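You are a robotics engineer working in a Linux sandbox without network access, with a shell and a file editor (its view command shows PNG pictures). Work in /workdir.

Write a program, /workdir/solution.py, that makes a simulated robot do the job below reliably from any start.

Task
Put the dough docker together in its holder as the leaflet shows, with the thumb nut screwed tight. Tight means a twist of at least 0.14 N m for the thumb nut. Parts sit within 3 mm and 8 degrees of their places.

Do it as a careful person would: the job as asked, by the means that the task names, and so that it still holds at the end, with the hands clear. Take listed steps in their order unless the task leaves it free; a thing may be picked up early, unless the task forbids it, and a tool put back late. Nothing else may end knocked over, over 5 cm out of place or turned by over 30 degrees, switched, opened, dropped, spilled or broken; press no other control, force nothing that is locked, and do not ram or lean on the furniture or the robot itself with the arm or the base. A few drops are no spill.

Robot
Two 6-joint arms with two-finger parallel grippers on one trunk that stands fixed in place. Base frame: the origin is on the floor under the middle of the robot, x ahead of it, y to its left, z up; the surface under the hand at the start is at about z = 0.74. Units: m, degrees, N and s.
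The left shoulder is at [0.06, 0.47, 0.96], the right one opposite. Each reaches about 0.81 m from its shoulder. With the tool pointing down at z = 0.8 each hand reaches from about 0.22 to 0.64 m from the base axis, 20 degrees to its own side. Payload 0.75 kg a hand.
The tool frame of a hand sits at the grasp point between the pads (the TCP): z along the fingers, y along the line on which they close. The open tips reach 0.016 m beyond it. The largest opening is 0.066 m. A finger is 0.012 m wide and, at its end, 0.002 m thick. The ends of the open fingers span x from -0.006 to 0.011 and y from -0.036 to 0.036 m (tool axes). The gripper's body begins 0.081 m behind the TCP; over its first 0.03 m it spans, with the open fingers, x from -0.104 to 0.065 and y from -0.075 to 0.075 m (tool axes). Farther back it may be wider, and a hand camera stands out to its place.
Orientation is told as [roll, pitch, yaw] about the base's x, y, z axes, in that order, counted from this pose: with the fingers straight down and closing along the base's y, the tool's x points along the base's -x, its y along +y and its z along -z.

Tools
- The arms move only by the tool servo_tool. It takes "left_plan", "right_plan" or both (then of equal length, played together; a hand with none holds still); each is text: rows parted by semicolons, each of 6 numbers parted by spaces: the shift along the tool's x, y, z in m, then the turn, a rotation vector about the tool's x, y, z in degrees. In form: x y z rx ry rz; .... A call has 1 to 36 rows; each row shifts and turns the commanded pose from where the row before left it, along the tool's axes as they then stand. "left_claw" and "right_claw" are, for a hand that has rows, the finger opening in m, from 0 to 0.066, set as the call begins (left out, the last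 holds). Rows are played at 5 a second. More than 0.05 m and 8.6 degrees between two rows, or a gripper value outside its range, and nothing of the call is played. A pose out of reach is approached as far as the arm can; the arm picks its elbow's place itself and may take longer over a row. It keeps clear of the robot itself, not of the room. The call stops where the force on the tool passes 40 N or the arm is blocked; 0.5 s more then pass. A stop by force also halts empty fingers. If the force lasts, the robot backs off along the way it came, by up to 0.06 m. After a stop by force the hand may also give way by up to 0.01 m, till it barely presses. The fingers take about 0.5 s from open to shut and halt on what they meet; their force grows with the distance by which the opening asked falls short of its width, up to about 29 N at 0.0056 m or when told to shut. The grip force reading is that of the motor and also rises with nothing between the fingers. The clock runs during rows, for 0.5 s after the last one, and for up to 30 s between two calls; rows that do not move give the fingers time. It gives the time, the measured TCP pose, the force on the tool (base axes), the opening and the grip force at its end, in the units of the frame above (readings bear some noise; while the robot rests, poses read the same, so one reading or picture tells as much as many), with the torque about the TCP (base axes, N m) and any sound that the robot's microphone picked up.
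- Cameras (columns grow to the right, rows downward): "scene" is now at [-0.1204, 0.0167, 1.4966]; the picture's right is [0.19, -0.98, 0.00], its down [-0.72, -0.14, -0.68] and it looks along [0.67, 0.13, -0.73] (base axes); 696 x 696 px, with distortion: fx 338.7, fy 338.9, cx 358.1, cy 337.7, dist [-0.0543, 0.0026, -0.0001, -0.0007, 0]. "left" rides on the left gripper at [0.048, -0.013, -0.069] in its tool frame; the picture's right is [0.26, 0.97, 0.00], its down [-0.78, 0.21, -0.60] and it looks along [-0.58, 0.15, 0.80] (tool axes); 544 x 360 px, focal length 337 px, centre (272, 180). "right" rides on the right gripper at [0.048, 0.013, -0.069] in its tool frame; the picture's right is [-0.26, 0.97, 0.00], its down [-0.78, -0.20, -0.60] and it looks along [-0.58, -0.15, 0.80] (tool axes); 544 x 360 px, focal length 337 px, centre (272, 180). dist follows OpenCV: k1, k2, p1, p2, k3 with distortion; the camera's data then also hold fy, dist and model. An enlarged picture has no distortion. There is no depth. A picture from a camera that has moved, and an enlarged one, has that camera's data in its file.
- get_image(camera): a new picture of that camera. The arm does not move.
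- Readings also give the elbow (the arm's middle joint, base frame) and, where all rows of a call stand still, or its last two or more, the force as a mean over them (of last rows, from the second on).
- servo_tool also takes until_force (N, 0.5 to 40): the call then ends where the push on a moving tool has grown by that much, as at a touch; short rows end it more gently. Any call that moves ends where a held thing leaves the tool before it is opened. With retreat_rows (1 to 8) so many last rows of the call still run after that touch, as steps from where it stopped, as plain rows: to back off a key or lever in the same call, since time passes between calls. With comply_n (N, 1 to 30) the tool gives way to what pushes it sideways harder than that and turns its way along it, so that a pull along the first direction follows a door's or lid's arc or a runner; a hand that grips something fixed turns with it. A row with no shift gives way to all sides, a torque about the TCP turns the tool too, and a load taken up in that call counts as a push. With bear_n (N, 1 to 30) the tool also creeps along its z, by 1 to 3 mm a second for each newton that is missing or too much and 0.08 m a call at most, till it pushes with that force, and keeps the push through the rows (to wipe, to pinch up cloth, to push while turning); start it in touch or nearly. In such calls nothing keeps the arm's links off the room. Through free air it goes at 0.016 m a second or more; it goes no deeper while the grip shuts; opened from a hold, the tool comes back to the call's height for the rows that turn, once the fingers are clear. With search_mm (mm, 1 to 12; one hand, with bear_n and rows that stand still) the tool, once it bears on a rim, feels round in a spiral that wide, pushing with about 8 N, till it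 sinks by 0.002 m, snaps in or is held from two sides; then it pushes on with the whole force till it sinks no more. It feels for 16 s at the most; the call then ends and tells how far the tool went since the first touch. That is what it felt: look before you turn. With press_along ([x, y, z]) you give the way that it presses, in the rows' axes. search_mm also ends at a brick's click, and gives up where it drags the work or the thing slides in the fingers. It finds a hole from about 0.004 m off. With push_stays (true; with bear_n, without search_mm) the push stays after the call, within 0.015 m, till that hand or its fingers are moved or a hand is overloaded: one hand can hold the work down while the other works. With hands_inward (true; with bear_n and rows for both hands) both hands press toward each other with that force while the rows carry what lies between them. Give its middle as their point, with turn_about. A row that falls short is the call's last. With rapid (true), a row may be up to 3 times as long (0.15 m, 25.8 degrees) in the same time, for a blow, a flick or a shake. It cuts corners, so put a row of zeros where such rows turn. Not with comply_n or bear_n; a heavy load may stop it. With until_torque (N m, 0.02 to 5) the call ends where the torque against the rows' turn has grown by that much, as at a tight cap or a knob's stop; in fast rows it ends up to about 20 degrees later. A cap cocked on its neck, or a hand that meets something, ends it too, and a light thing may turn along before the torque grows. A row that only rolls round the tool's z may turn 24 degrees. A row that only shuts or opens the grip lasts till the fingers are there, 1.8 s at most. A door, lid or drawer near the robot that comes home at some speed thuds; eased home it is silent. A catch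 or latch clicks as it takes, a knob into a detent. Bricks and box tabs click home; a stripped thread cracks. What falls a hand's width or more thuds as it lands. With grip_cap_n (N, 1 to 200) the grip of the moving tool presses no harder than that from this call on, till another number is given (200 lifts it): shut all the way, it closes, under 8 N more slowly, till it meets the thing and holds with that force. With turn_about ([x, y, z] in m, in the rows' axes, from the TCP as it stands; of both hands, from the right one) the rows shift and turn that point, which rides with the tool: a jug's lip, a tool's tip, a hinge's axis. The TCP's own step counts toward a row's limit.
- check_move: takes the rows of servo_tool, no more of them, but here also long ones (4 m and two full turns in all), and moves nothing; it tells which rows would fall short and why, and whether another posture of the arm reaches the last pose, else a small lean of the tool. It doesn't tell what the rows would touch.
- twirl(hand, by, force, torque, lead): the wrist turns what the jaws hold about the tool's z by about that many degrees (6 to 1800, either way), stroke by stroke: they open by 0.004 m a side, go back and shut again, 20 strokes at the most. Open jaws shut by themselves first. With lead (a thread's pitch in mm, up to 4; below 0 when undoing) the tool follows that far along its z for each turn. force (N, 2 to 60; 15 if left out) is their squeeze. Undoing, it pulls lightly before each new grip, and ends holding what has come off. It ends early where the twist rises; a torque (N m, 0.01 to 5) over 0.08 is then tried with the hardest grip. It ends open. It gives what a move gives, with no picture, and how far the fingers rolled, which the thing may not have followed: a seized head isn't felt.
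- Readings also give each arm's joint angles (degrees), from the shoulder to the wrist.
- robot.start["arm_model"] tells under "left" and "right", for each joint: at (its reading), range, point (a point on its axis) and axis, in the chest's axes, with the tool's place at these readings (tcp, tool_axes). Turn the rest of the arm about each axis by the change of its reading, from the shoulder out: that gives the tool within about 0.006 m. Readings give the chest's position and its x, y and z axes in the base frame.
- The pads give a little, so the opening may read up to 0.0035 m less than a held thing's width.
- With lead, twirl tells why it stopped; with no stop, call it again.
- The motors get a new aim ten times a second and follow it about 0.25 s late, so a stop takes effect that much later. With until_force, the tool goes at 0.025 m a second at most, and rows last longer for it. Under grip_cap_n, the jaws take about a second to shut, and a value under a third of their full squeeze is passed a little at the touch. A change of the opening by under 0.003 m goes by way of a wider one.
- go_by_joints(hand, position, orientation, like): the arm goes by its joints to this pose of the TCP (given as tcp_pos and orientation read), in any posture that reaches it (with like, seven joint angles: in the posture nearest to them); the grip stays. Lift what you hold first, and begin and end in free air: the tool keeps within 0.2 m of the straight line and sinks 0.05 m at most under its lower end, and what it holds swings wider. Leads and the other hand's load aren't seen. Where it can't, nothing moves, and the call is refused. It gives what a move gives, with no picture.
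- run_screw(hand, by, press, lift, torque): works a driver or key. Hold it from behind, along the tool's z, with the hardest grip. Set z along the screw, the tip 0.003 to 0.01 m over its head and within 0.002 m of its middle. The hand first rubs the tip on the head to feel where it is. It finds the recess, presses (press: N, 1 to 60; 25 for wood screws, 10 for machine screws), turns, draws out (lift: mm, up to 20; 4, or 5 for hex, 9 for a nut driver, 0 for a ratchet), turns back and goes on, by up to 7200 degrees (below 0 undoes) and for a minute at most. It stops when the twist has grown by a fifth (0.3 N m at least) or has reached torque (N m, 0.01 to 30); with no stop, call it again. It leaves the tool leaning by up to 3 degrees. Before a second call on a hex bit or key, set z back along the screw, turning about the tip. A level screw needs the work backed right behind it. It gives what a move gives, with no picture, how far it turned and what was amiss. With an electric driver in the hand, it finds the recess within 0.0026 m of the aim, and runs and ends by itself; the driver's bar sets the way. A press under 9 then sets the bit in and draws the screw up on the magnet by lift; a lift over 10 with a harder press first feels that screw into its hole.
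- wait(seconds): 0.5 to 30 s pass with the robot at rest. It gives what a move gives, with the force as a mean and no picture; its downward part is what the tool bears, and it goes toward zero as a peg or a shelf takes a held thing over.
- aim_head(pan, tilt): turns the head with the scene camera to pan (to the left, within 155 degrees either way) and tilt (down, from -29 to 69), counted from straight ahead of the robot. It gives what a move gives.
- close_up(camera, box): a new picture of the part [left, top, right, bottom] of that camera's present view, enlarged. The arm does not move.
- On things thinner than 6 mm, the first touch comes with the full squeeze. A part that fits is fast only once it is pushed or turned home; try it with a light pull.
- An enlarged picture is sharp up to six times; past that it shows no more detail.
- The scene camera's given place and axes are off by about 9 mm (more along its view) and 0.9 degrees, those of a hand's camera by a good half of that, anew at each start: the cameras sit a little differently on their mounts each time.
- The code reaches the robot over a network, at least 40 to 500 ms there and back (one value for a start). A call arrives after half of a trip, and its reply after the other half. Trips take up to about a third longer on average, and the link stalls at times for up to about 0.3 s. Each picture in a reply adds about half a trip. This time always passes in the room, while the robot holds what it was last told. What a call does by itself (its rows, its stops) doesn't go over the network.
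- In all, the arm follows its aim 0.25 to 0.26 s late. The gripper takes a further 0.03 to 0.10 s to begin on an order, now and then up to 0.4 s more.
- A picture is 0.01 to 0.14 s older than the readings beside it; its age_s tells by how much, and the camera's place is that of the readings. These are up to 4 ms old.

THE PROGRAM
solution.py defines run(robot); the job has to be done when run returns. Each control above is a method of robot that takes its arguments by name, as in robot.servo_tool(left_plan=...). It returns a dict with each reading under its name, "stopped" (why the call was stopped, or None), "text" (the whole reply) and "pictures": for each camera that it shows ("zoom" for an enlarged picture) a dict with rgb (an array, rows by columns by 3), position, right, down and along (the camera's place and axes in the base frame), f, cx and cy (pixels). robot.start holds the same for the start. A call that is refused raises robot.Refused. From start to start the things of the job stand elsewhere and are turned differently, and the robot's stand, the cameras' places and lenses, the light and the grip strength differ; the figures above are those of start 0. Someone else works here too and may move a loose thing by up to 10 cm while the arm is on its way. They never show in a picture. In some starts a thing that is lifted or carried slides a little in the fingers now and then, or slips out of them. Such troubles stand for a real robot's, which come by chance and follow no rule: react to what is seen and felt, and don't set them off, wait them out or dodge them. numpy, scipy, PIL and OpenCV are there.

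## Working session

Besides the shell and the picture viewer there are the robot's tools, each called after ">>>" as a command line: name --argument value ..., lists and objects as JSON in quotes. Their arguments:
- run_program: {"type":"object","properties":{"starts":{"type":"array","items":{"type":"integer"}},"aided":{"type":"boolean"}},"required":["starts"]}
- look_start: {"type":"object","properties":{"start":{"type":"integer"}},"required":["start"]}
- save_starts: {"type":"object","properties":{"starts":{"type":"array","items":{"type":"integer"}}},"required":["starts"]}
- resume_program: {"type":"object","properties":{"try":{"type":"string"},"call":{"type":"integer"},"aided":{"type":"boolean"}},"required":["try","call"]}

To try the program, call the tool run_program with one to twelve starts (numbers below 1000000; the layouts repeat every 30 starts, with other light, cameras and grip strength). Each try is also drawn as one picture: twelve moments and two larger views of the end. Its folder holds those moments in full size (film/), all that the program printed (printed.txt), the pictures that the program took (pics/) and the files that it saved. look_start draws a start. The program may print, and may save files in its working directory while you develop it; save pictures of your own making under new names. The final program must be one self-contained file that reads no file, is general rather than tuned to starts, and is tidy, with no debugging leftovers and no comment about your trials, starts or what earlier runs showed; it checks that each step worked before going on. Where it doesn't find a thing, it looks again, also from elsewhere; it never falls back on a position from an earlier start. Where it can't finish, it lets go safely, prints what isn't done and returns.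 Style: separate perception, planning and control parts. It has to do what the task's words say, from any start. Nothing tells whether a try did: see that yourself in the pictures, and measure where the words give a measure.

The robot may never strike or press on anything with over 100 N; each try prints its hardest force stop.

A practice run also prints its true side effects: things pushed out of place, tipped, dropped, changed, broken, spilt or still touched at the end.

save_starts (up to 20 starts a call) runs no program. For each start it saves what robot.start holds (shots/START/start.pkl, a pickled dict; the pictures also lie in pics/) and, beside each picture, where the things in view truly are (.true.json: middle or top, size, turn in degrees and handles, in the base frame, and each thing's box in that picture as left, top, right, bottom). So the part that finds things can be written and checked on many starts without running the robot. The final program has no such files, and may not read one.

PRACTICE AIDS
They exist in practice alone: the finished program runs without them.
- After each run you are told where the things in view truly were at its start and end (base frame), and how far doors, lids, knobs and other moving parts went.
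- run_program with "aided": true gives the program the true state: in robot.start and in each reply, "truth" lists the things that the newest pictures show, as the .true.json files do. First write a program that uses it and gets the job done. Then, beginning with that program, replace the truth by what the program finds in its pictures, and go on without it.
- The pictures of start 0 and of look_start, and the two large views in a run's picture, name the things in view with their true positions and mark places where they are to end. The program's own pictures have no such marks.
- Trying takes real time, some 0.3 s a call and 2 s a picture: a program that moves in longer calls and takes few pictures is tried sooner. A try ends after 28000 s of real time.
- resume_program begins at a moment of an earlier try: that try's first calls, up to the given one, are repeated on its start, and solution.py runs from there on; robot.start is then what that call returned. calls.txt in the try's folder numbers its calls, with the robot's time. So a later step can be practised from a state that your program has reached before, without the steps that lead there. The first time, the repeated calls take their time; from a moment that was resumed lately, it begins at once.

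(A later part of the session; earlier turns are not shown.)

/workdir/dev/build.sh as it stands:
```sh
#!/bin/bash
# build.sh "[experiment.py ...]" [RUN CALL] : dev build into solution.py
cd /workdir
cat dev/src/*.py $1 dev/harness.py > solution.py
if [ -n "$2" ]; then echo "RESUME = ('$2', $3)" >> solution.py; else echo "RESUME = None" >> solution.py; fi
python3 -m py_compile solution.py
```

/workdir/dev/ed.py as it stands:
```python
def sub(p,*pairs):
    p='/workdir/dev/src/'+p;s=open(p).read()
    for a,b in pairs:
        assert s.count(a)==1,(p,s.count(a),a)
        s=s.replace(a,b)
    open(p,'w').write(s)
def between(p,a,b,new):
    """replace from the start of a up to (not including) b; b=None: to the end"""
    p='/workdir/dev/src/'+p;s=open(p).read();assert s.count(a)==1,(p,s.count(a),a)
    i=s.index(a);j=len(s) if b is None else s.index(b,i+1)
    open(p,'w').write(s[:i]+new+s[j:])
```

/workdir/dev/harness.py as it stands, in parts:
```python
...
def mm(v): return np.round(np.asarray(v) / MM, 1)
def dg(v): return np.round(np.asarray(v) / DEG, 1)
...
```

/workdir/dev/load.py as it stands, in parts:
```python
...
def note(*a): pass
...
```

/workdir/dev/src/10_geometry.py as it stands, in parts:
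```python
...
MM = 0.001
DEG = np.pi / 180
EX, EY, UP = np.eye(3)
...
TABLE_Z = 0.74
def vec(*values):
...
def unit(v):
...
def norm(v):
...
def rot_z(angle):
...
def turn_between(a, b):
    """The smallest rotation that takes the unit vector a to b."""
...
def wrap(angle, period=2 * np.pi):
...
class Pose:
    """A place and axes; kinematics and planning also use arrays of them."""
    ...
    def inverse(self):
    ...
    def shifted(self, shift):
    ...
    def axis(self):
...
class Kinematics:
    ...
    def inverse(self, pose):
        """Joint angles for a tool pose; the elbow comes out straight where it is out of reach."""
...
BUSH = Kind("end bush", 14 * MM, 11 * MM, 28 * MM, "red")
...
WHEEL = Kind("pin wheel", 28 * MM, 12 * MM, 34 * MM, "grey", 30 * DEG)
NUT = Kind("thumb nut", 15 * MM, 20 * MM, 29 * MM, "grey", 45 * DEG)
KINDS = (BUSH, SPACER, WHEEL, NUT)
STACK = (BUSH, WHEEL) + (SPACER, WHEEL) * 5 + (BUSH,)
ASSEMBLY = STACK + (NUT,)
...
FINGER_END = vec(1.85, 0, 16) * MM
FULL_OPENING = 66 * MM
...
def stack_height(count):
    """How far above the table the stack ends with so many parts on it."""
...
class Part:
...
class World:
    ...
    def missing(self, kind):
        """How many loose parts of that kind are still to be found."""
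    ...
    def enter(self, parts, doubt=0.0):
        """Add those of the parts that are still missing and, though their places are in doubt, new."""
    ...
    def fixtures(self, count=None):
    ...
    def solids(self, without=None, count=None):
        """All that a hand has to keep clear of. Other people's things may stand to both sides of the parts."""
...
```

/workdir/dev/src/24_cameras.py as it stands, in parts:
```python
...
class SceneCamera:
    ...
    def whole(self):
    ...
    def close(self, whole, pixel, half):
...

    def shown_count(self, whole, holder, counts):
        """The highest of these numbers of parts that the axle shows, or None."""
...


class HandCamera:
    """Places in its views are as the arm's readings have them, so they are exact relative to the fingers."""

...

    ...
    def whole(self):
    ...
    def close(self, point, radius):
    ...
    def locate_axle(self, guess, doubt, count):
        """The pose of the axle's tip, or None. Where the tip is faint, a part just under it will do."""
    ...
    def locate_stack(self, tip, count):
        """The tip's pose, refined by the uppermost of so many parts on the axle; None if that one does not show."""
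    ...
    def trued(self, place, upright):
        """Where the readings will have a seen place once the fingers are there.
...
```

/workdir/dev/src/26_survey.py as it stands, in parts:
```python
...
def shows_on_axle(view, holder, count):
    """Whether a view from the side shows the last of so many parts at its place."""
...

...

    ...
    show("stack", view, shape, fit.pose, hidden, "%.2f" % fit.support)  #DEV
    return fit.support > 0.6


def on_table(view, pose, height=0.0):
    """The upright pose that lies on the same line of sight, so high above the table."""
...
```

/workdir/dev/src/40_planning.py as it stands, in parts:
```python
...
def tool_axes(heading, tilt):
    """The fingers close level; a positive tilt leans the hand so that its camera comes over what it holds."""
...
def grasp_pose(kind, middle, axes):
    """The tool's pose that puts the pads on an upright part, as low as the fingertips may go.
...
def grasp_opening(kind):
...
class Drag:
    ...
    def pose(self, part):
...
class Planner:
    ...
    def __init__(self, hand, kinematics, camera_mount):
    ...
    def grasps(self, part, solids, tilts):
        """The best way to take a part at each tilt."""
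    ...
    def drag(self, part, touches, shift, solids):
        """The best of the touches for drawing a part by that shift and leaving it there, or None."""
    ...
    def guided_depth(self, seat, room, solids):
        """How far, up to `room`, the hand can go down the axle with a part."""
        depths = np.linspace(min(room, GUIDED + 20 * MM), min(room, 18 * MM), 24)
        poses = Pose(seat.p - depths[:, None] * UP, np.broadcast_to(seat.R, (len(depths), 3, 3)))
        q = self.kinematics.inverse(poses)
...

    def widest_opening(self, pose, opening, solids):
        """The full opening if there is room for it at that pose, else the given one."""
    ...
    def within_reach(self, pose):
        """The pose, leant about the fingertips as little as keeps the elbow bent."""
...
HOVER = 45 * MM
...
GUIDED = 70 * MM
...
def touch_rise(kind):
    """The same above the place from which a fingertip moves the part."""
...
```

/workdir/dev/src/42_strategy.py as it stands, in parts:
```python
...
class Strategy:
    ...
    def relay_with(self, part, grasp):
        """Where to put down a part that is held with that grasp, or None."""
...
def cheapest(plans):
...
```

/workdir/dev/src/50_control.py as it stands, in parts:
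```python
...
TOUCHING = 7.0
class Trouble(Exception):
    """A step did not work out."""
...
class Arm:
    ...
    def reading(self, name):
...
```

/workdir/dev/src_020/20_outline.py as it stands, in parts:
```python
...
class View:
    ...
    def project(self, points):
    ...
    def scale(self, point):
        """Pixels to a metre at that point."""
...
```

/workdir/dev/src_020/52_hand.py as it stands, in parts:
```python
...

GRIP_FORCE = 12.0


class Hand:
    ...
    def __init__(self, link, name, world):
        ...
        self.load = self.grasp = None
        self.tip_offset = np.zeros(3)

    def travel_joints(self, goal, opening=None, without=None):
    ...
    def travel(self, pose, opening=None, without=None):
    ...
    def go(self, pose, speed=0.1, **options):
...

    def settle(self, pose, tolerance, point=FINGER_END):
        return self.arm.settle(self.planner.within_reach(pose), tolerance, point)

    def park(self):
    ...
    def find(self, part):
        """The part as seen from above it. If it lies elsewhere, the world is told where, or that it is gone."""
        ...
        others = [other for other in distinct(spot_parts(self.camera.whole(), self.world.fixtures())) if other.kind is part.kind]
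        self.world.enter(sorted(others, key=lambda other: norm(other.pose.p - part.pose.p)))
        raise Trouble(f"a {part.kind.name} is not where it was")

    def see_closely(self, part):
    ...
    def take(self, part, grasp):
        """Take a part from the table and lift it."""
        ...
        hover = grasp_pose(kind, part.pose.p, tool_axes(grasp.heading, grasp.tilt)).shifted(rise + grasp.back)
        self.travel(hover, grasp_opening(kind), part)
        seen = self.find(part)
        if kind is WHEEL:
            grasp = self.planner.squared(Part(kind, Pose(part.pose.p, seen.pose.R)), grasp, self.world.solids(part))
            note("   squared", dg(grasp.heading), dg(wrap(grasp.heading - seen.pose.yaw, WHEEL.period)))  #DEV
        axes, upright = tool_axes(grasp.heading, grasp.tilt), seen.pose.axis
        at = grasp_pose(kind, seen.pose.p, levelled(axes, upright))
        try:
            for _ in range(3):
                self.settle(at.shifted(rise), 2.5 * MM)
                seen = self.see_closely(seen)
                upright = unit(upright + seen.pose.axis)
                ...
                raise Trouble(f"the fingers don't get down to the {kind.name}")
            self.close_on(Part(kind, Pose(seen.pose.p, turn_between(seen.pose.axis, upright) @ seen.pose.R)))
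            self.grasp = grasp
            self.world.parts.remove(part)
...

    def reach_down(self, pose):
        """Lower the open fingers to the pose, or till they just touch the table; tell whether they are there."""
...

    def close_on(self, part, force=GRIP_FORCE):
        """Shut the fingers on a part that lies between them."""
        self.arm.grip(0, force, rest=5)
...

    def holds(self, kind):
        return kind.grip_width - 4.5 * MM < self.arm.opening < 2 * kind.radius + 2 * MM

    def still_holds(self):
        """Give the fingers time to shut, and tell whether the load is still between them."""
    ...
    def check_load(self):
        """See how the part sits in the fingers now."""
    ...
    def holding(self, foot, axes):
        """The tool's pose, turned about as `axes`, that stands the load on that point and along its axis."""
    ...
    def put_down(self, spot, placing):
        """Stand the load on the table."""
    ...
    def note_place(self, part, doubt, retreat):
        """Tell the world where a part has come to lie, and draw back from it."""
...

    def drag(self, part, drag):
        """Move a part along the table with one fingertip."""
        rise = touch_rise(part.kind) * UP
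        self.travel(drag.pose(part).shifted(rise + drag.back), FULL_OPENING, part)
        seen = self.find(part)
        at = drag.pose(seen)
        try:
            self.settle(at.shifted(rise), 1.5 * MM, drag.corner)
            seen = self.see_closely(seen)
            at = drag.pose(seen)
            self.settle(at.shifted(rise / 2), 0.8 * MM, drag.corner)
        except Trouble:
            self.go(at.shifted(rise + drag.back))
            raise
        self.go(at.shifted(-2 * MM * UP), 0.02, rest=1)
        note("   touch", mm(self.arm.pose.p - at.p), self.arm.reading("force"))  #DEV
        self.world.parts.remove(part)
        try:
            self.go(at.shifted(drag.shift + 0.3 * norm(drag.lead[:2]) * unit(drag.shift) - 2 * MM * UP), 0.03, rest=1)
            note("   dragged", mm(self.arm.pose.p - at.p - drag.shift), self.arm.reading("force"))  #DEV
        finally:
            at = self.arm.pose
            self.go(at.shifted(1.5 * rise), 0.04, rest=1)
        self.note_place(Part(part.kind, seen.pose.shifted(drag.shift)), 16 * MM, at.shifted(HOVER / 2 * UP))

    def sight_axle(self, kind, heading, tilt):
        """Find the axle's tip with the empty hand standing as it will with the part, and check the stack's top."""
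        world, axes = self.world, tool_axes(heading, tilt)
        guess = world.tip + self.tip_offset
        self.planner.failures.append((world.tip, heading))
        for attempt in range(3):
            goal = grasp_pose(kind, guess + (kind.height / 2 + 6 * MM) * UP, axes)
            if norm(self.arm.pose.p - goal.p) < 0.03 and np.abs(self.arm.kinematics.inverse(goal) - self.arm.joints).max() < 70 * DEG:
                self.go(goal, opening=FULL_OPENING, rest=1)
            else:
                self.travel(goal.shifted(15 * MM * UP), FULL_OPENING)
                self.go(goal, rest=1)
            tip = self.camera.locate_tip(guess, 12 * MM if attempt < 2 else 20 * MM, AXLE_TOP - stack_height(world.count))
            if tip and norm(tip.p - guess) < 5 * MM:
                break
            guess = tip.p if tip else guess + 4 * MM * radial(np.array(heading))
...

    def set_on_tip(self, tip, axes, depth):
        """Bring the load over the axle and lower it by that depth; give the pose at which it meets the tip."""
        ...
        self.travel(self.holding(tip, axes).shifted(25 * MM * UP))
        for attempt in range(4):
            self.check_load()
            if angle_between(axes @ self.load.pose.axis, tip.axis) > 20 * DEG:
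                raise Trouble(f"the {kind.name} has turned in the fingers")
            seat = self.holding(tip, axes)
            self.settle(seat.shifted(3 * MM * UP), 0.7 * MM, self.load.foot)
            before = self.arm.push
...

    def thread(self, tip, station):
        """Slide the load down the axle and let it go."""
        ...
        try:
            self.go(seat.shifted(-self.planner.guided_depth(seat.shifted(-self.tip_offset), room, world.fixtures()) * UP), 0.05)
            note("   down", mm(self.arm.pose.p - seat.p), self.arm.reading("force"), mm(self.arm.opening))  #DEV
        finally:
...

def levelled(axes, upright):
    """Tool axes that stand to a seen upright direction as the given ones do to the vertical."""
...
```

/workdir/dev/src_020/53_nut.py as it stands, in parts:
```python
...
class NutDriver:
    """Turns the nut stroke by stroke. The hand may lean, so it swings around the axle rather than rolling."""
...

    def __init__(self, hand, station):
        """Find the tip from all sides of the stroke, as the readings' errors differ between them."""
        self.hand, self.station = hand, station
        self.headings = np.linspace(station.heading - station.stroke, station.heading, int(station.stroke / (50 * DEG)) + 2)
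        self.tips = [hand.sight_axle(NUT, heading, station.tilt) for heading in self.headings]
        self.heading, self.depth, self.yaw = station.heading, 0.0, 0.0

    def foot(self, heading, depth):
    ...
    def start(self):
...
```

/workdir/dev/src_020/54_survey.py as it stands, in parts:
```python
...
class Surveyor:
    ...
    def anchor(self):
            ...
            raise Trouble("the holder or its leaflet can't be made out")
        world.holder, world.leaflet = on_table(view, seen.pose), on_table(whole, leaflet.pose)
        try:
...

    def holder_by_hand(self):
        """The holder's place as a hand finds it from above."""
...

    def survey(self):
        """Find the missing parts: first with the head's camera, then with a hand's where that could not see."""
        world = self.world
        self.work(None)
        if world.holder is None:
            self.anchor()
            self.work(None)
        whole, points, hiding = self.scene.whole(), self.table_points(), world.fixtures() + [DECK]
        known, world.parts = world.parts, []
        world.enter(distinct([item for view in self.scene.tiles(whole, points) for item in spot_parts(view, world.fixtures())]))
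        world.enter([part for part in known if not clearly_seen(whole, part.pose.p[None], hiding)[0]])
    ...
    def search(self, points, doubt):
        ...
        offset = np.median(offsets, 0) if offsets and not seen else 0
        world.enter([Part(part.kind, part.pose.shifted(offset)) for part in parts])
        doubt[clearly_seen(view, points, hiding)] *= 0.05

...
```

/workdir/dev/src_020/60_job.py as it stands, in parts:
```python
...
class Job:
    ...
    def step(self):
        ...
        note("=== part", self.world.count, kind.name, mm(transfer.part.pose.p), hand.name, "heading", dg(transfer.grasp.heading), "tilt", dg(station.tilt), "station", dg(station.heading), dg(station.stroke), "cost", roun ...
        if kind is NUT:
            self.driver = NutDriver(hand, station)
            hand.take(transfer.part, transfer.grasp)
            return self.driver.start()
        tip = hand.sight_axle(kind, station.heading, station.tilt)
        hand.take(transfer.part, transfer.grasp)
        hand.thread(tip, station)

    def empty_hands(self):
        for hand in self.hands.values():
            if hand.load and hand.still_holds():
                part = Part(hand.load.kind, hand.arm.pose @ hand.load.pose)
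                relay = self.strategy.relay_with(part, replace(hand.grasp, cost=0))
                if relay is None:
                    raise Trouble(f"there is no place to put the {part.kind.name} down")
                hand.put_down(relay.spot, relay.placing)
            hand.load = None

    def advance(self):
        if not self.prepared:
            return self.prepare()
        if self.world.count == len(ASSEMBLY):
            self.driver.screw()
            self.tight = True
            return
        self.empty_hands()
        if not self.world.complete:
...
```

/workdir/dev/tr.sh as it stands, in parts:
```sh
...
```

```bash
cd /workdir; python3 - <<'EOF'
exec(open('dev/ed.py').read())
sub('40_planning.py',('''        """How far, up to `room`, the hand can go down the axle with a part."""
        depths = np.linspace(min(room, GUIDED + 20 * MM), min(room, 18 * MM), 24)
''','''        """How far down the `room` on the axle the hand can go with a part, so that it has only a short way to fall."""
        depths = np.linspace(np.clip(GUIDED, room - GUIDED, room), min(room, 18 * MM), 16)
'''))
sub('52_hand.py',('''GRIP_FORCE = 12.0
''','''GRIP_FORCE = 12.0
HUB_GRIP_FORCE = 20.0
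'''),
('''        self.tip_offset = np.zeros(3)
''','''        self.tip_place = None
'''),
('''    def settle(self, pose, tolerance, point=FINGER_END):
        return self.arm.settle(self.planner.within_reach(pose), tolerance, point)
''','''    def settle(self, pose, tolerance, point=FINGER_END, opening=None):
        return self.arm.settle(self.planner.within_reach(pose), tolerance, point, opening=opening)
'''),
('''        self.world.enter(sorted(others, key=lambda other: norm(other.pose.p - part.pose.p)))
''','''        self.world.enter(sorted(others, key=lambda other: norm(other.pose.p - part.pose.p)), 35 * MM)
'''),
('''        self.travel(hover, grasp_opening(kind), part)
''','''        self.travel(hover, self.planner.widest_opening(hover, grasp_opening(kind), self.world.solids(part)), part)
'''),
('''dg(wrap(grasp.heading - seen.pose.yaw, WHEEL.period)))  #DEV''','''dg(wrap(grasp.heading - seen.pose.yaw - 15 * DEG, WHEEL.period)))  #DEV'''),
('''                self.settle(at.shifted(rise), 2.5 * MM)
''','''                self.settle(at.shifted(rise), 2.5 * MM, opening=grasp_opening(kind))
'''),
('''                at = grasp_pose(kind, seen.pose.p, levelled(axes, upright))
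                if self.reach_down(at):
''','''                at = grasp_pose(kind, seen.pose.p, levelled(axes, upright))
                if self.reach_pins(at) if kind is WHEEL else self.reach_down(at):
'''),
('''            self.close_on(Part(kind, Pose(seen.pose.p, turn_between(seen.pose.axis, upright) @ seen.pose.R)))
''','''            self.close_on(Part(kind, Pose(seen.pose.p, turn_between(seen.pose.axis, upright) @ seen.pose.R)),
                          HUB_GRIP_FORCE if kind is WHEEL else GRIP_FORCE)
'''),
('''    def close_on(self, part, force=GRIP_FORCE):
''','''    def reach_pins(self, pose):
        """Lower the open fingers till they rest between a wheel's pins; tell whether they are there."""
        miss = self.settle(pose, 1 * MM)
        for depth in np.arange(1.5, 4.6, 1.5) * MM:
            if self.arm.push > TOUCHING - 2:
                break
            self.go(pose.shifted(-depth * UP), 0.03, rest=1)
            miss = self.arm.pose.p - pose.p
            note("   deeper", mm(depth), mm(miss), self.arm.reading("force"))  #DEV
        return norm(miss[:2]) < 3 * MM and miss[2] < 3.5 * MM

    def close_on(self, part, force):
'''),
('''        return kind.grip_width - 4.5 * MM < self.arm.opening < 2 * kind.radius + 2 * MM
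''','''        return abs(self.arm.opening - kind.grip_width) < 4.5 * MM
'''))
between('52_hand.py','    def drag(self, part, drag):','    def set_on_tip','''    def drag(self, part, drag):
        """Move a part along the table with one fingertip."""
        rise, press = touch_rise(part.kind) * UP, (2 if part.kind is NUT else 6) * MM * UP
        self.planner.failures.append((part.pose.p, drag.heading))
        self.travel(drag.pose(part).shifted(rise + drag.back), FULL_OPENING, part)
        seen = self.find(part)
        at = drag.pose(seen)
        try:
            self.settle(at.shifted(rise), 1.5 * MM, drag.corner)
            seen = self.see_closely(seen)
            at = drag.pose(seen)
            self.settle(at.shifted(1 * MM * UP), 1 * MM, drag.corner)
        except Trouble:
            self.go(at.shifted(rise))
            self.go(at.shifted(rise + drag.back))
            raise
        self.world.parts.remove(part)
        end = at.shifted(drag.shift + 0.3 * norm(drag.lead[:2]) * unit(drag.shift))
        try:
            self.go(end.shifted(-press), 0.03, via=[at.shifted(-press)], rest=1)
            note("   dragged", mm(self.arm.pose.p - at.p - drag.shift), self.arm.reading("force"))  #DEV
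        finally:
            end = self.arm.pose
            self.go(end.shifted(1.5 * rise), 0.04, rest=1)
        self.note_place(Part(part.kind, seen.pose.shifted(drag.shift)), 16 * MM, end.shifted(HOVER / 2 * UP))
        self.planner.failures.pop()

    def stand_at(self, pose):
        """Bring the open hand to a pose over the axle."""
        turning = np.abs(self.arm.kinematics.inverse(pose) - self.arm.joints).max()
        if norm(self.arm.pose.p - pose.p) > 60 * MM or turning > 70 * DEG:
            self.travel(pose.shifted(15 * MM * UP), FULL_OPENING)
        self.go(pose, opening=FULL_OPENING, rest=1)

    def sight_axle(self, kind, heading, tilt):
        """Find the axle's tip with the empty hand standing as it will with the part; at need, first from farther off."""
        world, axes = self.world, tool_axes(heading, tilt)
        guess, afar = (world.tip, True) if self.tip_place is None else (self.tip_place, False)
        self.planner.failures.append((world.tip, heading))
        for _ in range(5):
            stand = grasp_pose(kind, guess + (kind.height / 2 + 6 * MM) * UP, axes)
            self.stand_at(stand.shifted(afar * 40 * MM * unit((stand @ self.camera.mount).p - guess)))
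            tip = self.camera.locate_axle(guess, (30 if afar else 12) * MM, world.count)
            if tip is None and afar:
                break
            if tip and not afar and norm(tip.p - guess) < 5 * MM:
                self.planner.failures.pop()
                return self.check_stack(tip)
            guess, afar = (tip.p, False) if tip else (guess, True)
        self.tip_place = None
        raise Trouble("the axle's tip can't be made out")

    def check_stack(self, tip):
        """See whether the latest part has gone all the way down; give the tip's pose as the readings will have it."""
        refined = self.camera.locate_stack(tip, self.world.count) if self.world.count else None
        if refined:
            tip, self.world.confirmed = refined, self.world.count
        self.tip_place = self.camera.trued(tip.p, tip.axis)
        note("   axle", mm(self.tip_place), dg(tip.axis[:2]), "q", dg(self.arm.joints))  #DEV
        return Pose(self.tip_place, tip.R)

''')
sub('52_hand.py',('''        for attempt in range(4):
            self.check_load()
''','''        for aside in vec((0, 0, 0), (0, 0, 0), EX, -EX, EY, -EY) * 1.5 * MM:
            self.check_load()
'''),
('''            seat = self.holding(tip, axes)
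''','''            seat = self.holding(tip, axes).shifted(aside)
'''),
('''            self.go(seat.shifted(-self.planner.guided_depth(seat.shifted(-self.tip_offset), room, world.fixtures()) * UP), 0.05)
''','''            depth = self.planner.guided_depth(seat.shifted(world.tip - tip.p), room, world.fixtures())
            self.go(seat.shifted(-depth * UP), 0.05)
'''))
# ---- survey
between('54_survey.py','        world.holder, world.leaflet = on_table(view, seen.pose)','    def holder_by_hand','''        holder = world.holder = on_table(view, seen.pose)
        world.leaflet = on_table(whole, leaflet.pose)
        try:
            for find_place in (self.holder_by_hand, self.axle_by_hand):
                world.holder = Pose(vec(*find_place()[:2], TABLE_Z), holder.R)
                scene.correction = world.holder @ seen.pose.inverse()
                whole.pose = scene.correction @ view.given
                world.leaflet = on_table(whole, scene.correction @ leaflet.pose)
                note("holder", mm(world.holder.p), dg(world.holder.yaw), "leaflet", mm(world.leaflet.p), dg(world.leaflet.yaw))  #DEV
        except Trouble:
            world.holder = None
            raise

    def axle_by_hand(self):
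        """The axle's place as the hands that reach it find it from close by."""
        tip, places = self.world.tip, []
        for hand in self.hands.values():
            planner = hand.planner
            station = cheapest(planner.station(BUSH, tilt, tip, planner.HEADINGS) for tilt in planner.THREADING_TILTS)
            with suppress(Trouble):
                places += [self.work(hand).sight_axle(BUSH, station.heading, station.tilt).p] if station else []
        if not places:
            raise Trouble("no hand finds the axle")
        return np.mean(places, 0)

''')
sub('54_survey.py',("holder = world.holder = on_table(view, seen.pose)\n        world.leaflet = on_table(whole, leaflet.pose)\n","world.holder, world.leaflet, given = on_table(view, seen.pose), on_table(whole, leaflet.pose), whole.pose\n"),
("Pose(vec(*find_place()[:2], TABLE_Z), holder.R)","Pose(vec(*find_place()[:2], TABLE_Z), world.holder.R)"),("scene.correction @ view.given","scene.correction @ given"),
('''    def survey(self):
''','''    def count_stack(self):
        """See from the side how many parts are on the axle. One that was lost on the way may have come to lie there."""
        world = self.world
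        self.work(None)
        lost = world.count < len(STACK) and world.missing(ASSEMBLY[world.count]) > 0
        count = self.scene.shown_count(self.scene.whole(), world.holder, range(world.confirmed, world.count + 1 + lost))
        note("stack shows", count, "for", world.count)  #DEV
        if count is None:
            raise Trouble("the parts on the axle can't be made out")
        world.count = world.confirmed = count

    def survey(self):
'''),
('''            self.anchor()
            self.work(None)
''','''            self.anchor()
            self.work(None)
        else:
            self.count_stack()
'''),
('''        world.enter([Part(part.kind, part.pose.shifted(offset)) for part in parts])
''','''        world.enter([Part(part.kind, part.pose.shifted(offset)) for part in parts], 0 if seen or offsets else 35 * MM)
'''))
sub('60_job.py',('''        if kind is NUT:
            self.driver = NutDriver(hand, station)
            hand.take(transfer.part, transfer.grasp)
            return self.driver.start()
        tip = hand.sight_axle(kind, station.heading, station.tilt)
        hand.take(transfer.part, transfer.grasp)
        hand.thread(tip, station)
''','''        headings = NutDriver.headings_of(station) if kind is NUT else [station.heading]
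        tips = [hand.sight_axle(kind, heading, station.tilt) for heading in headings]
        if self.world.confirmed < self.world.count:
            return self.surveyor.count_stack()
        hand.take(transfer.part, transfer.grasp)
        if kind is NUT:
            self.driver = NutDriver(hand, station, tips)
            self.driver.start()
        else:
            hand.thread(tips[0], station)
'''))
sub('53_nut.py',('''    def __init__(self, hand, station):
        """Find the tip from all sides of the stroke, as the readings' errors differ between them."""
        self.hand, self.station = hand, station
        self.headings = np.linspace(station.heading - station.stroke, station.heading, int(station.stroke / (50 * DEG)) + 2)
        self.tips = [hand.sight_axle(NUT, heading, station.tilt) for heading in self.headings]
        self.heading, self.depth, self.yaw = station.heading, 0.0, 0.0
''','''    def __init__(self, hand, station, tips):
        self.hand, self.station = hand, station
        self.headings, self.tips = self.headings_of(station), tips
        self.heading, self.depth, self.yaw = station.heading, 0.0, 0.0

    @staticmethod
    def headings_of(station):
        """The tip is to be sighted from all along the stroke, as the readings' errors change along it."""
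        return np.linspace(station.heading - station.stroke, station.heading, int(station.stroke / (50 * DEG)) + 2)
'''))
EOF
grep -n "tip_offset\|close_on" dev/src/*.py
```

```text
dev/src/52_hand.py:86:            self.close_on(Part(kind, Pose(seen.pose.p, turn_between(seen.pose.axis, upright) @ seen.pose.R)),
dev/src/52_hand.py:115:    def close_on(self, part, force):
dev/src/53_nut.py:102:            hand.close_on(nut, force)
```

```bash
cd /workdir; python3 - <<'EOF'
exec(open('dev/ed.py').read())
between('24_cameras.py','    def shown_count(','class HandCamera','''    def shown_count(self, holder, least, most):
        """How many parts the axle shows, of so many that it may bear."""
        whole, middle = self.whole(), holder.p + stack_height(least) * UP
        view = self.close(whole, whole.project(middle), 0.08 * whole.scale(middle))
        return next((count for count in range(most, least, -1) if shows_on_axle(view, holder, count)), least)


''')
sub('26_survey.py',("    return fit.support > 0.6\n","    return fit.support > 0.55\n"))
between('54_survey.py','        lost = world.count < len(STACK)','    def survey(self)','''        most = world.count + (world.count < len(STACK) and world.missing(ASSEMBLY[world.count]) > 0)
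        if most > world.confirmed:
            world.count = world.confirmed = self.scene.shown_count(world.holder, world.confirmed, most)
            note("stack shows", world.count, "of", most)  #DEV

''')
sub('54_survey.py',('''        self.work(None)
        if world.holder is None:
            self.anchor()
            self.work(None)
        else:
            self.count_stack()
''','''        if world.holder is None:
            self.work(None)
            self.anchor()
        self.count_stack()
'''))
EOF
sed -n '/def count_stack/,/def search/p' dev/src/54_survey.py; python3 dev/mock.py 0 4 15 2>&1 | tail
```

```text
    def count_stack(self):
        """See from the side how many parts are on the axle. One that was lost on the way may have come to lie there."""
        world = self.world
        self.work(None)
        most = world.count + (world.count < len(STACK) and world.missing(ASSEMBLY[world.count]) > 0)
        if most > world.confirmed:
            world.count = world.confirmed = self.scene.shown_count(world.holder, world.confirmed, most)
            note("stack shows", world.count, "of", most)  #DEV

    def survey(self):
        """Find the missing parts: first with the head's camera, then with a hand's where that could not see."""
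        world = self.world
        if world.holder is None:
            self.work(None)
            self.anchor()
        self.count_stack()
        whole, points, hiding = self.scene.whole(), self.table_points(), world.fixtures() + [DECK]
        known, world.parts = world.parts, []
        world.enter(distinct([item for view in self.scene.tiles(whole, points) for item in spot_parts(view, world.fixtures())]))
        world.enter([part for part in known if not clearly_seen(whole, part.pose.p[None], hiding)[0]])
        doubt = np.where(clearly_seen(whole, points, hiding), 0.03, 1.0)
        doubt *= np.exp(-np.maximum(np.linalg.norm(points - world.holder.p, axis=1) - 0.2, 0) / 0.15)
        for _ in range(8):
            note("survey", *[world.missing(kind) for kind in KINDS])  #DEV
            if world.complete:
                return
            self.search(points, doubt)

    def search(self, points, doubt):
Done: the docker is put together and its thumb nut is tight.
0 stack 14 turns 6.0 calls 440 pics 115 sim 1025 cpu 18 least room 4.5
Done: the docker is put together and its thumb nut is tight.
4 stack 14 turns 6.0 calls 503 pics 121 sim 1233 cpu 11 least room 4.6
Done: the docker is put together and its thumb nut is tight.
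15 stack 14 turns 6.0 calls 577 pics 138 sim 1335 cpu 25 least room 4.6
```

```bash
cd /workdir; python3 - <<'EOF'
exec(open('dev/ed.py').read())
between('54_survey.py','    def count_stack(self):','    def survey(self)','''    def count_stack(self, most):
        """See from the side how many parts are on the axle, which may bear so many by now."""
        world = self.world
        self.work(None)
        world.count = world.confirmed = self.scene.shown_count(world.holder, world.confirmed, most)
        note("stack shows", world.count, "of", most)  #DEV

''')
sub('54_survey.py',('''        if world.holder is None:
            self.work(None)
            self.anchor()
        self.count_stack()
''','''        self.work(None)
        if world.holder is None:
            self.anchor()
            self.work(None)
'''))
sub('60_job.py',("return self.surveyor.count_stack()","return self.surveyor.count_stack(self.world.count)"))
between('60_job.py','    def empty_hands(self):','    def advance(self)','''    def empty_hands(self):
        """Put down what a hand still holds. What it has lost over the axle may have slid down it."""
        world = self.world
        for hand in self.hands.values():
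            if hand.load is None:
                continue
            part = Part(hand.load.kind, hand.arm.pose @ hand.load.pose)
            if hand.still_holds():
                relay = self.strategy.relay_with(part, replace(hand.grasp, cost=0))
                if relay is None:
                    raise Trouble(f"there is no place to put the {part.kind.name} down")
                hand.put_down(relay.spot, relay.placing)
            else:
                hand.load = None
                if part.kind is not NUT and norm((part.pose.p - world.tip)[:2]) < 30 * MM:
                    self.surveyor.count_stack(world.count + 1)

''')
EOF
cat > dev/x30.py <<'EOF'

# ---- experiment: hub grip
def run(robot):
    job = Job(robot); job.prepare(); w = job.world
    T = robot.start["truth"]; F = [t for t in T if t["name"] == "docker frame"][0]["centre"]
    w.holder = Pose(vec(F[0], F[1] + .096, .74), rot_z(-90 * DEG)); w.leaflet = Pose(w.holder.p + vec(.19, 0, 0))
    w.parts = [Part(k, Pose(vec(*t["centre"]), rot_z(t["yaw"] * DEG))) for t in T for k in KINDS if k.name == t["name"]]
    tilts = iter([20, 30, 10, 35, -25, 0, 15, 25])
    for part in [p for p in w.parts if p.kind is WHEEL]:
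        tilt = next(tilts) * DEG
        g = cheapest(g for h in job.hands.values() for g in h.planner.grasps(part, w.solids(part), [tilt]))
        if g is None or g.cost > 4: note("skip", dg(tilt)); continue
        hand = job.hand(g.hand); note("=== wheel", mm(part.pose.p), g.hand, dg(g.heading), dg(g.tilt), round(g.cost, 1))
        try:
            hand.take(part, g); note("   load", mm(hand.load.pose.p), dg(hand.load.pose.axis), dg(wrap(hand.load.pose.yaw, WHEEL.period)))
            hand.check_load(); note("   seen", mm(hand.load.pose.p), dg(hand.load.pose.axis), dg(wrap(hand.load.pose.yaw, WHEEL.period)))
            hand.park()
            hand.check_load(); note("   after", mm(hand.load.pose.p), dg(hand.load.pose.axis), dg(wrap(hand.load.pose.yaw, WHEEL.period)), mm(hand.arm.opening))
            hand.put_down(part.pose.p, hand.grasp)
        except Trouble as e:
            note("TROUBLE", e); hand.load = None
EOF
dev/build.sh dev/x30.py
```

```text
(no output)
```

>>> run_program --starts '[4,5]' --aided true

```text
start 4: the program ran to its end; ended at 237 s after 130 calls; force stops 0; side effects: none; picture: runs/021_start4/film.png
truly, at the start (base frame, m): end bush middle [0.598, -0.101, 0.745], turned -85.0 degrees; pin wheel middle [0.44, 0.15, 0.746], turned -180.0 degrees; wheel spacer middle [0.408, -0.163, 0.745], turned -121.0 degrees; pin wheel middle [0.384, 0.271, 0.746], turned -23.0 degrees; wheel spacer middle [0.645, -0.076, 0.745], turned -171.0 degrees; pin wheel middle [0.491, 0.266, 0.746], turned 20.0 degrees; wheel spacer middle [0.431, 0.0, 0.745], turned 114.0 degrees; pin wheel middle [0.321, -0.112, 0.746], turned 24.0 degrees; wheel spacer middle [0.576, 0.03, 0.745], turned 2.0 degrees; pin wheel middle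 [0.666, 0.231, 0.746], turned -81.0 degrees; pin wheel middle [0.536, 0.105, 0.746], turned 49.0 degrees; end bush middle [0.314, -0.203, 0.745], turned -176.0 degrees; thumb nut middle [0.463, -0.374, 0.75], turned -33.0 degrees; docker frame middle [0.5, -0.126, 0.842], turned -90.0 degrees; tomato dip middle [0.44, 0.355, 0.755], turned -90.0 degrees; herb dip middle [0.53, 0.355, 0.755], turned -90.0 degrees
truly, at the end (base frame, m): end bush middle [0.598, -0.101, 0.745], turned -85.0 degrees; pin wheel middle [0.439, 0.144, 0.746], turned 178.0 degrees; wheel spacer middle [0.408, -0.163, 0.745], turned -121.0 degrees; pin wheel middle [0.379, 0.266, 0.746], turned -22.0 degrees; wheel spacer middle [0.645, -0.076, 0.745], turned -171.0 degrees; pin wheel middle [0.49, 0.262, 0.746], turned 20.0 degrees; wheel spacer middle [0.431, 0.0, 0.745], turned 114.0 degrees; pin wheel middle [0.319, -0.109, 0.746], turned 24.0 degrees; wheel spacer middle [0.576, 0.03, 0.745], turned 2.0 degrees; pin wheel middle [0.668, 0.231, 0.746], turned -79.0 degrees; pin wheel middle [0.536, 0.105, 0.746], turned 49.0 degrees; end bush middle [0.314, -0.203, 0.745], turned -176.0 degrees; thumb nut middle [0.463, -0.374, 0.75], turned -33.0 degrees; herb dip middle [0.53, 0.355, 0.755], turned -90.0 degrees; pizza box right lid wing middle [0.647, 0.453, 0.741], turned to 0.0 degrees (shut 90.0, open 0.0); pizza box right back ear middle [0.552, 0.444, 0.741], turned to 0.0 degrees (shut 90.0, open 0.0)
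truly, parts that move: pizza box front wall turns from 90 (shut) to 0 (open) degrees: -0 at the start, -0 to -0 on the way, -0 at the end; pizza box wall top turns from 90 (shut) to 0 (open) degrees: -0 at the start, -0 to -0 on the way, -0 at the end; pizza box right side turns from 90 (shut) to 0 (open) degrees: 0 at the start, 0 to 0 on the way, 0 at the end; pizza box right front ear turns from 90 (shut) to 0 (open) degrees: 0 at the start, 0 to 0 on the way, 0 at the end; pizza box right lid wing turns from 90 (shut) to 0 (open) degrees: 0 at the start, 0 to 0 on the way, 0 at the end; pizza box right back ear turns from 90 (shut) to 0 (open) degrees: 0 at the start, 0 to 0 on the way, 0 at the end

start 5: the program ran to its end; ended at 191 s after 112 calls; force stops 0; side effects: none; picture: runs/021_start5/film.png
truly, at the start (base frame, m): end bush middle [0.474, -0.055, 0.745], turned -118.0 degrees; pin wheel middle [0.211, -0.176, 0.746], turned -91.0 degrees; wheel spacer middle [0.374, 0.032, 0.745], turned -99.0 degrees; pin wheel middle [0.227, 0.107, 0.746], turned -20.0 degrees; wheel spacer middle [0.296, -0.049, 0.745], turned 51.0 degrees; pin wheel middle [0.394, 0.139, 0.746], turned 115.0 degrees; wheel spacer middle [0.482, -0.256, 0.745], turned 146.0 degrees; pin wheel middle [0.393, 0.265, 0.746], turned -162.0 degrees; wheel spacer middle [0.345, -0.292, 0.745], turned -102.0 degrees; pin wheel middle [0.49, -0.162, 0.746], turned -86.0 degrees; wheel spacer middle [0.277, -0.265, 0.745], turned -112.0 degrees; pin wheel middle [0.513, 0.019, 0.746], turned -149.0 degrees; end bush middle [0.274, 0.01, 0.745], turned -85.0 degrees; thumb nut middle [0.294, -0.142, 0.75], turned -105.0 degrees; docker frame middle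 [0.4, -0.126, 0.842], turned -90.0 degrees; tomato dip middle [0.34, 0.355, 0.755], turned -90.0 degrees
truly, at the end (base frame, m): end bush middle [0.474, -0.055, 0.745], turned -118.0 degrees; pin wheel middle [0.211, -0.176, 0.746], turned -91.0 degrees; wheel spacer middle [0.374, 0.032, 0.745], turned -99.0 degrees; pin wheel middle [0.226, 0.101, 0.746], turned -34.0 degrees; wheel spacer middle [0.296, -0.049, 0.745], turned 51.0 degrees; pin wheel middle [0.391, 0.137, 0.746], turned 115.0 degrees; pin wheel middle [0.392, 0.262, 0.746], turned -161.0 degrees; wheel spacer middle [0.345, -0.292, 0.745], turned -102.0 degrees; pin wheel middle [0.494, -0.161, 0.746], turned -89.0 degrees; wheel spacer middle [0.277, -0.265, 0.745], turned -112.0 degrees; pin wheel middle [0.513, 0.019, 0.746], turned -149.0 degrees; end bush middle [0.274, 0.01, 0.745], turned -85.0 degrees; thumb nut middle [0.294, -0.142, 0.75], turned -105.0 degrees; docker frame middle [0.4, -0.126, 0.842], turned -90.0 degrees; dough docker leaflet middle [0.687, -0.011, 0.873], turned -87.0 degrees; pizza box middle [0.356, 0.56, 0.741], turned -90.0 degrees
```

```bash
cd /workdir; for k in 4 5; do W=120 dev/tr.sh 021_start$k | grep -E "===|squared|deeper|grip|load|seen|after|TROUBLE|STOP|heard|skip"; done
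```

```text
[6 12.8] === wheel [440. 150. 746.] left 5.0 20.0 0.0
[8 18.0] squared 9.0 -1.1
[12 23.4] deeper 1.5 [0.4 -0.3 0.1] [3.7 -0.3 10.0]
[13 27.1] grip pin wheel 32.4 19.4 [2.2 1.1 12.5]
[15 30.0] load [-2.5 0. 18.5] [19.6 -0. -53.8] 12.8
[16 30.0] seen [-2.5 -0.5 16.9] [17.7 1.2 -54.5] 14.9
[18 35.6] after [-2.5 -0.7 17.3] [19.9 2. -53.7] 14.4 32.2
[30 55.4] === wheel [384. 271. 746.] left 240.0 30.0 0.0
[32 61.0] squared 228.0 0.6
[38 68.6] deeper 1.5 [-0.1 -0.3 -0.3] [-3.0 2.7 4.4]
[39 69.9] deeper 3.0 [1.4 -1. -0.3] [-3.4 3.5 7.9]
[40 72.5] grip pin wheel 32.4 18.4 [-2.3 -1.1 12.5]
[42 75.1] load [-4.5 -0. 16.7] [28.7 0. -49.6] -10.6
[43 75.1] seen [-2.2 1.4 15.8] [27.8 -0.1 -50.1] -10.4
[45 82.0] after [-3.1 -0.4 16.6] [29.1 2.7 -49.3] -9.6 32.2
[55 100.8] === wheel [491. 266. 746.] left 270.0 10.0 0.0
[57 103.9] squared 270.0 -0.0
[62 111.5] grip pin wheel 32.2 19.2 [4.5 -3.0 12.8]
[64 114.2] load [-2.8 -0. 19.4] [10. 0. -56.4] -14.8
[65 114.2] seen [-3.7 1.5 19.4] [10.3 0.1 -56.4] 14.7
[67 119.8] after [-1.6 -0.8 18.] [10.8 0.7 -56.3] -14.8 32.2
[79 143.5] === wheel [321. -112. 746.] right 300.0 35.0 0.0
[81 148.9] squared 310.0 -1.1
[85 155.8] grip pin wheel 32.4 18.8 [-4.1 -2.7 7.9]
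[87 158.5] load [-4.3 -0. 18.] [32.9 0. -46.9] 11.5
[88 158.5] seen [-4.8 -0.6 17.5] [32.4 2.1 -47.2] 12.8
[90 164.8] after [-4.6 0.2 16.4] [32. 0.4 -47.6] 12.4 32.2
[102 189.8] === wheel [666. 231. 746.] left 340.0 -25.0 2.5
[104 195.3] squared 350.0 -0.4
[111 204.2] deeper 1.5 [-1.1 0.5 -1.4] [6.3 -1.4 -2.1]
[112 205.3] deeper 3.0 [-1. 0.5 -1.3] [-5.7 2.3 1.6]
[113 206.5] deeper 4.5 [-0.7 0.4 -1.5] [-8.3 2.5 6.3]
[114 208.6] grip pin wheel 32.2 18.6 [-3.2 0.3 4.9]
[116 211.5] load [8.7 0. 16.4] [-24.6 -0. -51.7] -12.1
[117 211.5] seen [9.3 -0. 15.] [-25.9 0.5 -51.1] -11.8
[119 217.4] after [9.3 -0.8 14.6] [-24.4 0.3 -51.8] -12.1 32.2
[130 236.9] skip 0.0
[6 12.6] skip 20.0
[6 12.6] === wheel [227. 107. 746.] left 0.0 30.0 0.1
[8 18.1] squared -6.0 -0.2
[13 29.2] grip pin wheel 35.0 17.5 [3.0 -2.0 13.3]
[15 32.3] load [-3.5 0. 17.5] [28.8 -0. -49.5] -11.9
[16 32.3] seen [-0.6 0.4 20.3] [31.2 -1. -48.1] -11.7
[18 38.8] after [-0.3 -0. 19.3] [31.6 -1.5 -47.8] -11.3 32.9
[29 56.4] === wheel [394. 139. 746.] left 0.0 10.0 0.0
[31 59.0] squared 10.0 0.4
[35 63.6] deeper 1.5 [0.8 -0.6 -0.] [-0.7 0.8 9.0]
[36 65.8] grip pin wheel 32.2 18.8 [-0.3 2.6 10.0]
[38 68.3] load [-2. 0. 19.3] [9.8 0. -56.5] -14.4
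[39 68.3] seen [-2.3 -0.8 17.9] [9.5 1.7 -56.5] -14.2
[41 73.5] after [-2.1 -0.5 17.7] [9.5 0.4 -56.5] -14.8 31.8
[52 90.5] === wheel [393. 265. 746.] left 230.0 35.0 0.0
[54 96.3] squared 244.0 0.8
[60 102.9] deeper 1.5 [-0.4 -0.5 -0.7] [-3.6 2.8 3.6]
[61 103.9] deeper 3.0 [0.9 -0.6 -0.9] [-1.8 -1.8 9.9]
[62 106.2] grip pin wheel 32.5 18.3 [-1.3 -1.3 13.4]
[64 108.6] load [-4.1 -0. 16.8] [33.2 0. -46.7] -9.9
[65 108.6] seen [-2.4 -1.7 16.3] [33.1 0.1 -46.8] -8.5
[67 115.6] after [-3.8 -0.1 16.9] [31.9 -0.8 -47.6] -9.9 32.2
[79 139.8] === wheel [490. -162. 746.] right 140.0 -25.0 2.3
[81 146.2] squared 140.0 0.1
[90 155.8] deeper 1.5 [-0.5 -0.6 -2.2] [7.6 4.6 -0.2]
[91 156.8] deeper 3.0 [0.1 -0.6 -2.3] [-6.6 -4.7 4.8]
[92 157.8] deeper 4.5 [1.5 0.7 -2.3] [-5.6 -4.7 6.8]
[93 160.0] grip pin wheel 32.2 19.3 [-3.3 -2.2 10.0]
[95 162.5] load [7. 0. 16.3] [-24.5 -0. -51.8] -13.3
[96 162.5] seen [7.4 -0.4 15.6] [-25.3 0.6 -51.4] -11.2
[98 169.2] after [8. 0.6 14.4] [-25.3 -1.1 -51.4] -11.8 32.2
[112 190.5] skip 0.0
```

```bash
cd /workdir
python3 dev/mock.py 7 17 | tail -4; dev/build.sh ""
```

```text
Done: the docker is put together and its thumb nut is tight.
7 stack 14 turns 6.0 calls 486 pics 117 sim 1144 cpu 17 least room 4.6
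Done: the docker is put together and its thumb nut is tight.
17 stack 14 turns 6.0 calls 496 pics 120 sim 1163 cpu 14 least room 2.5
```

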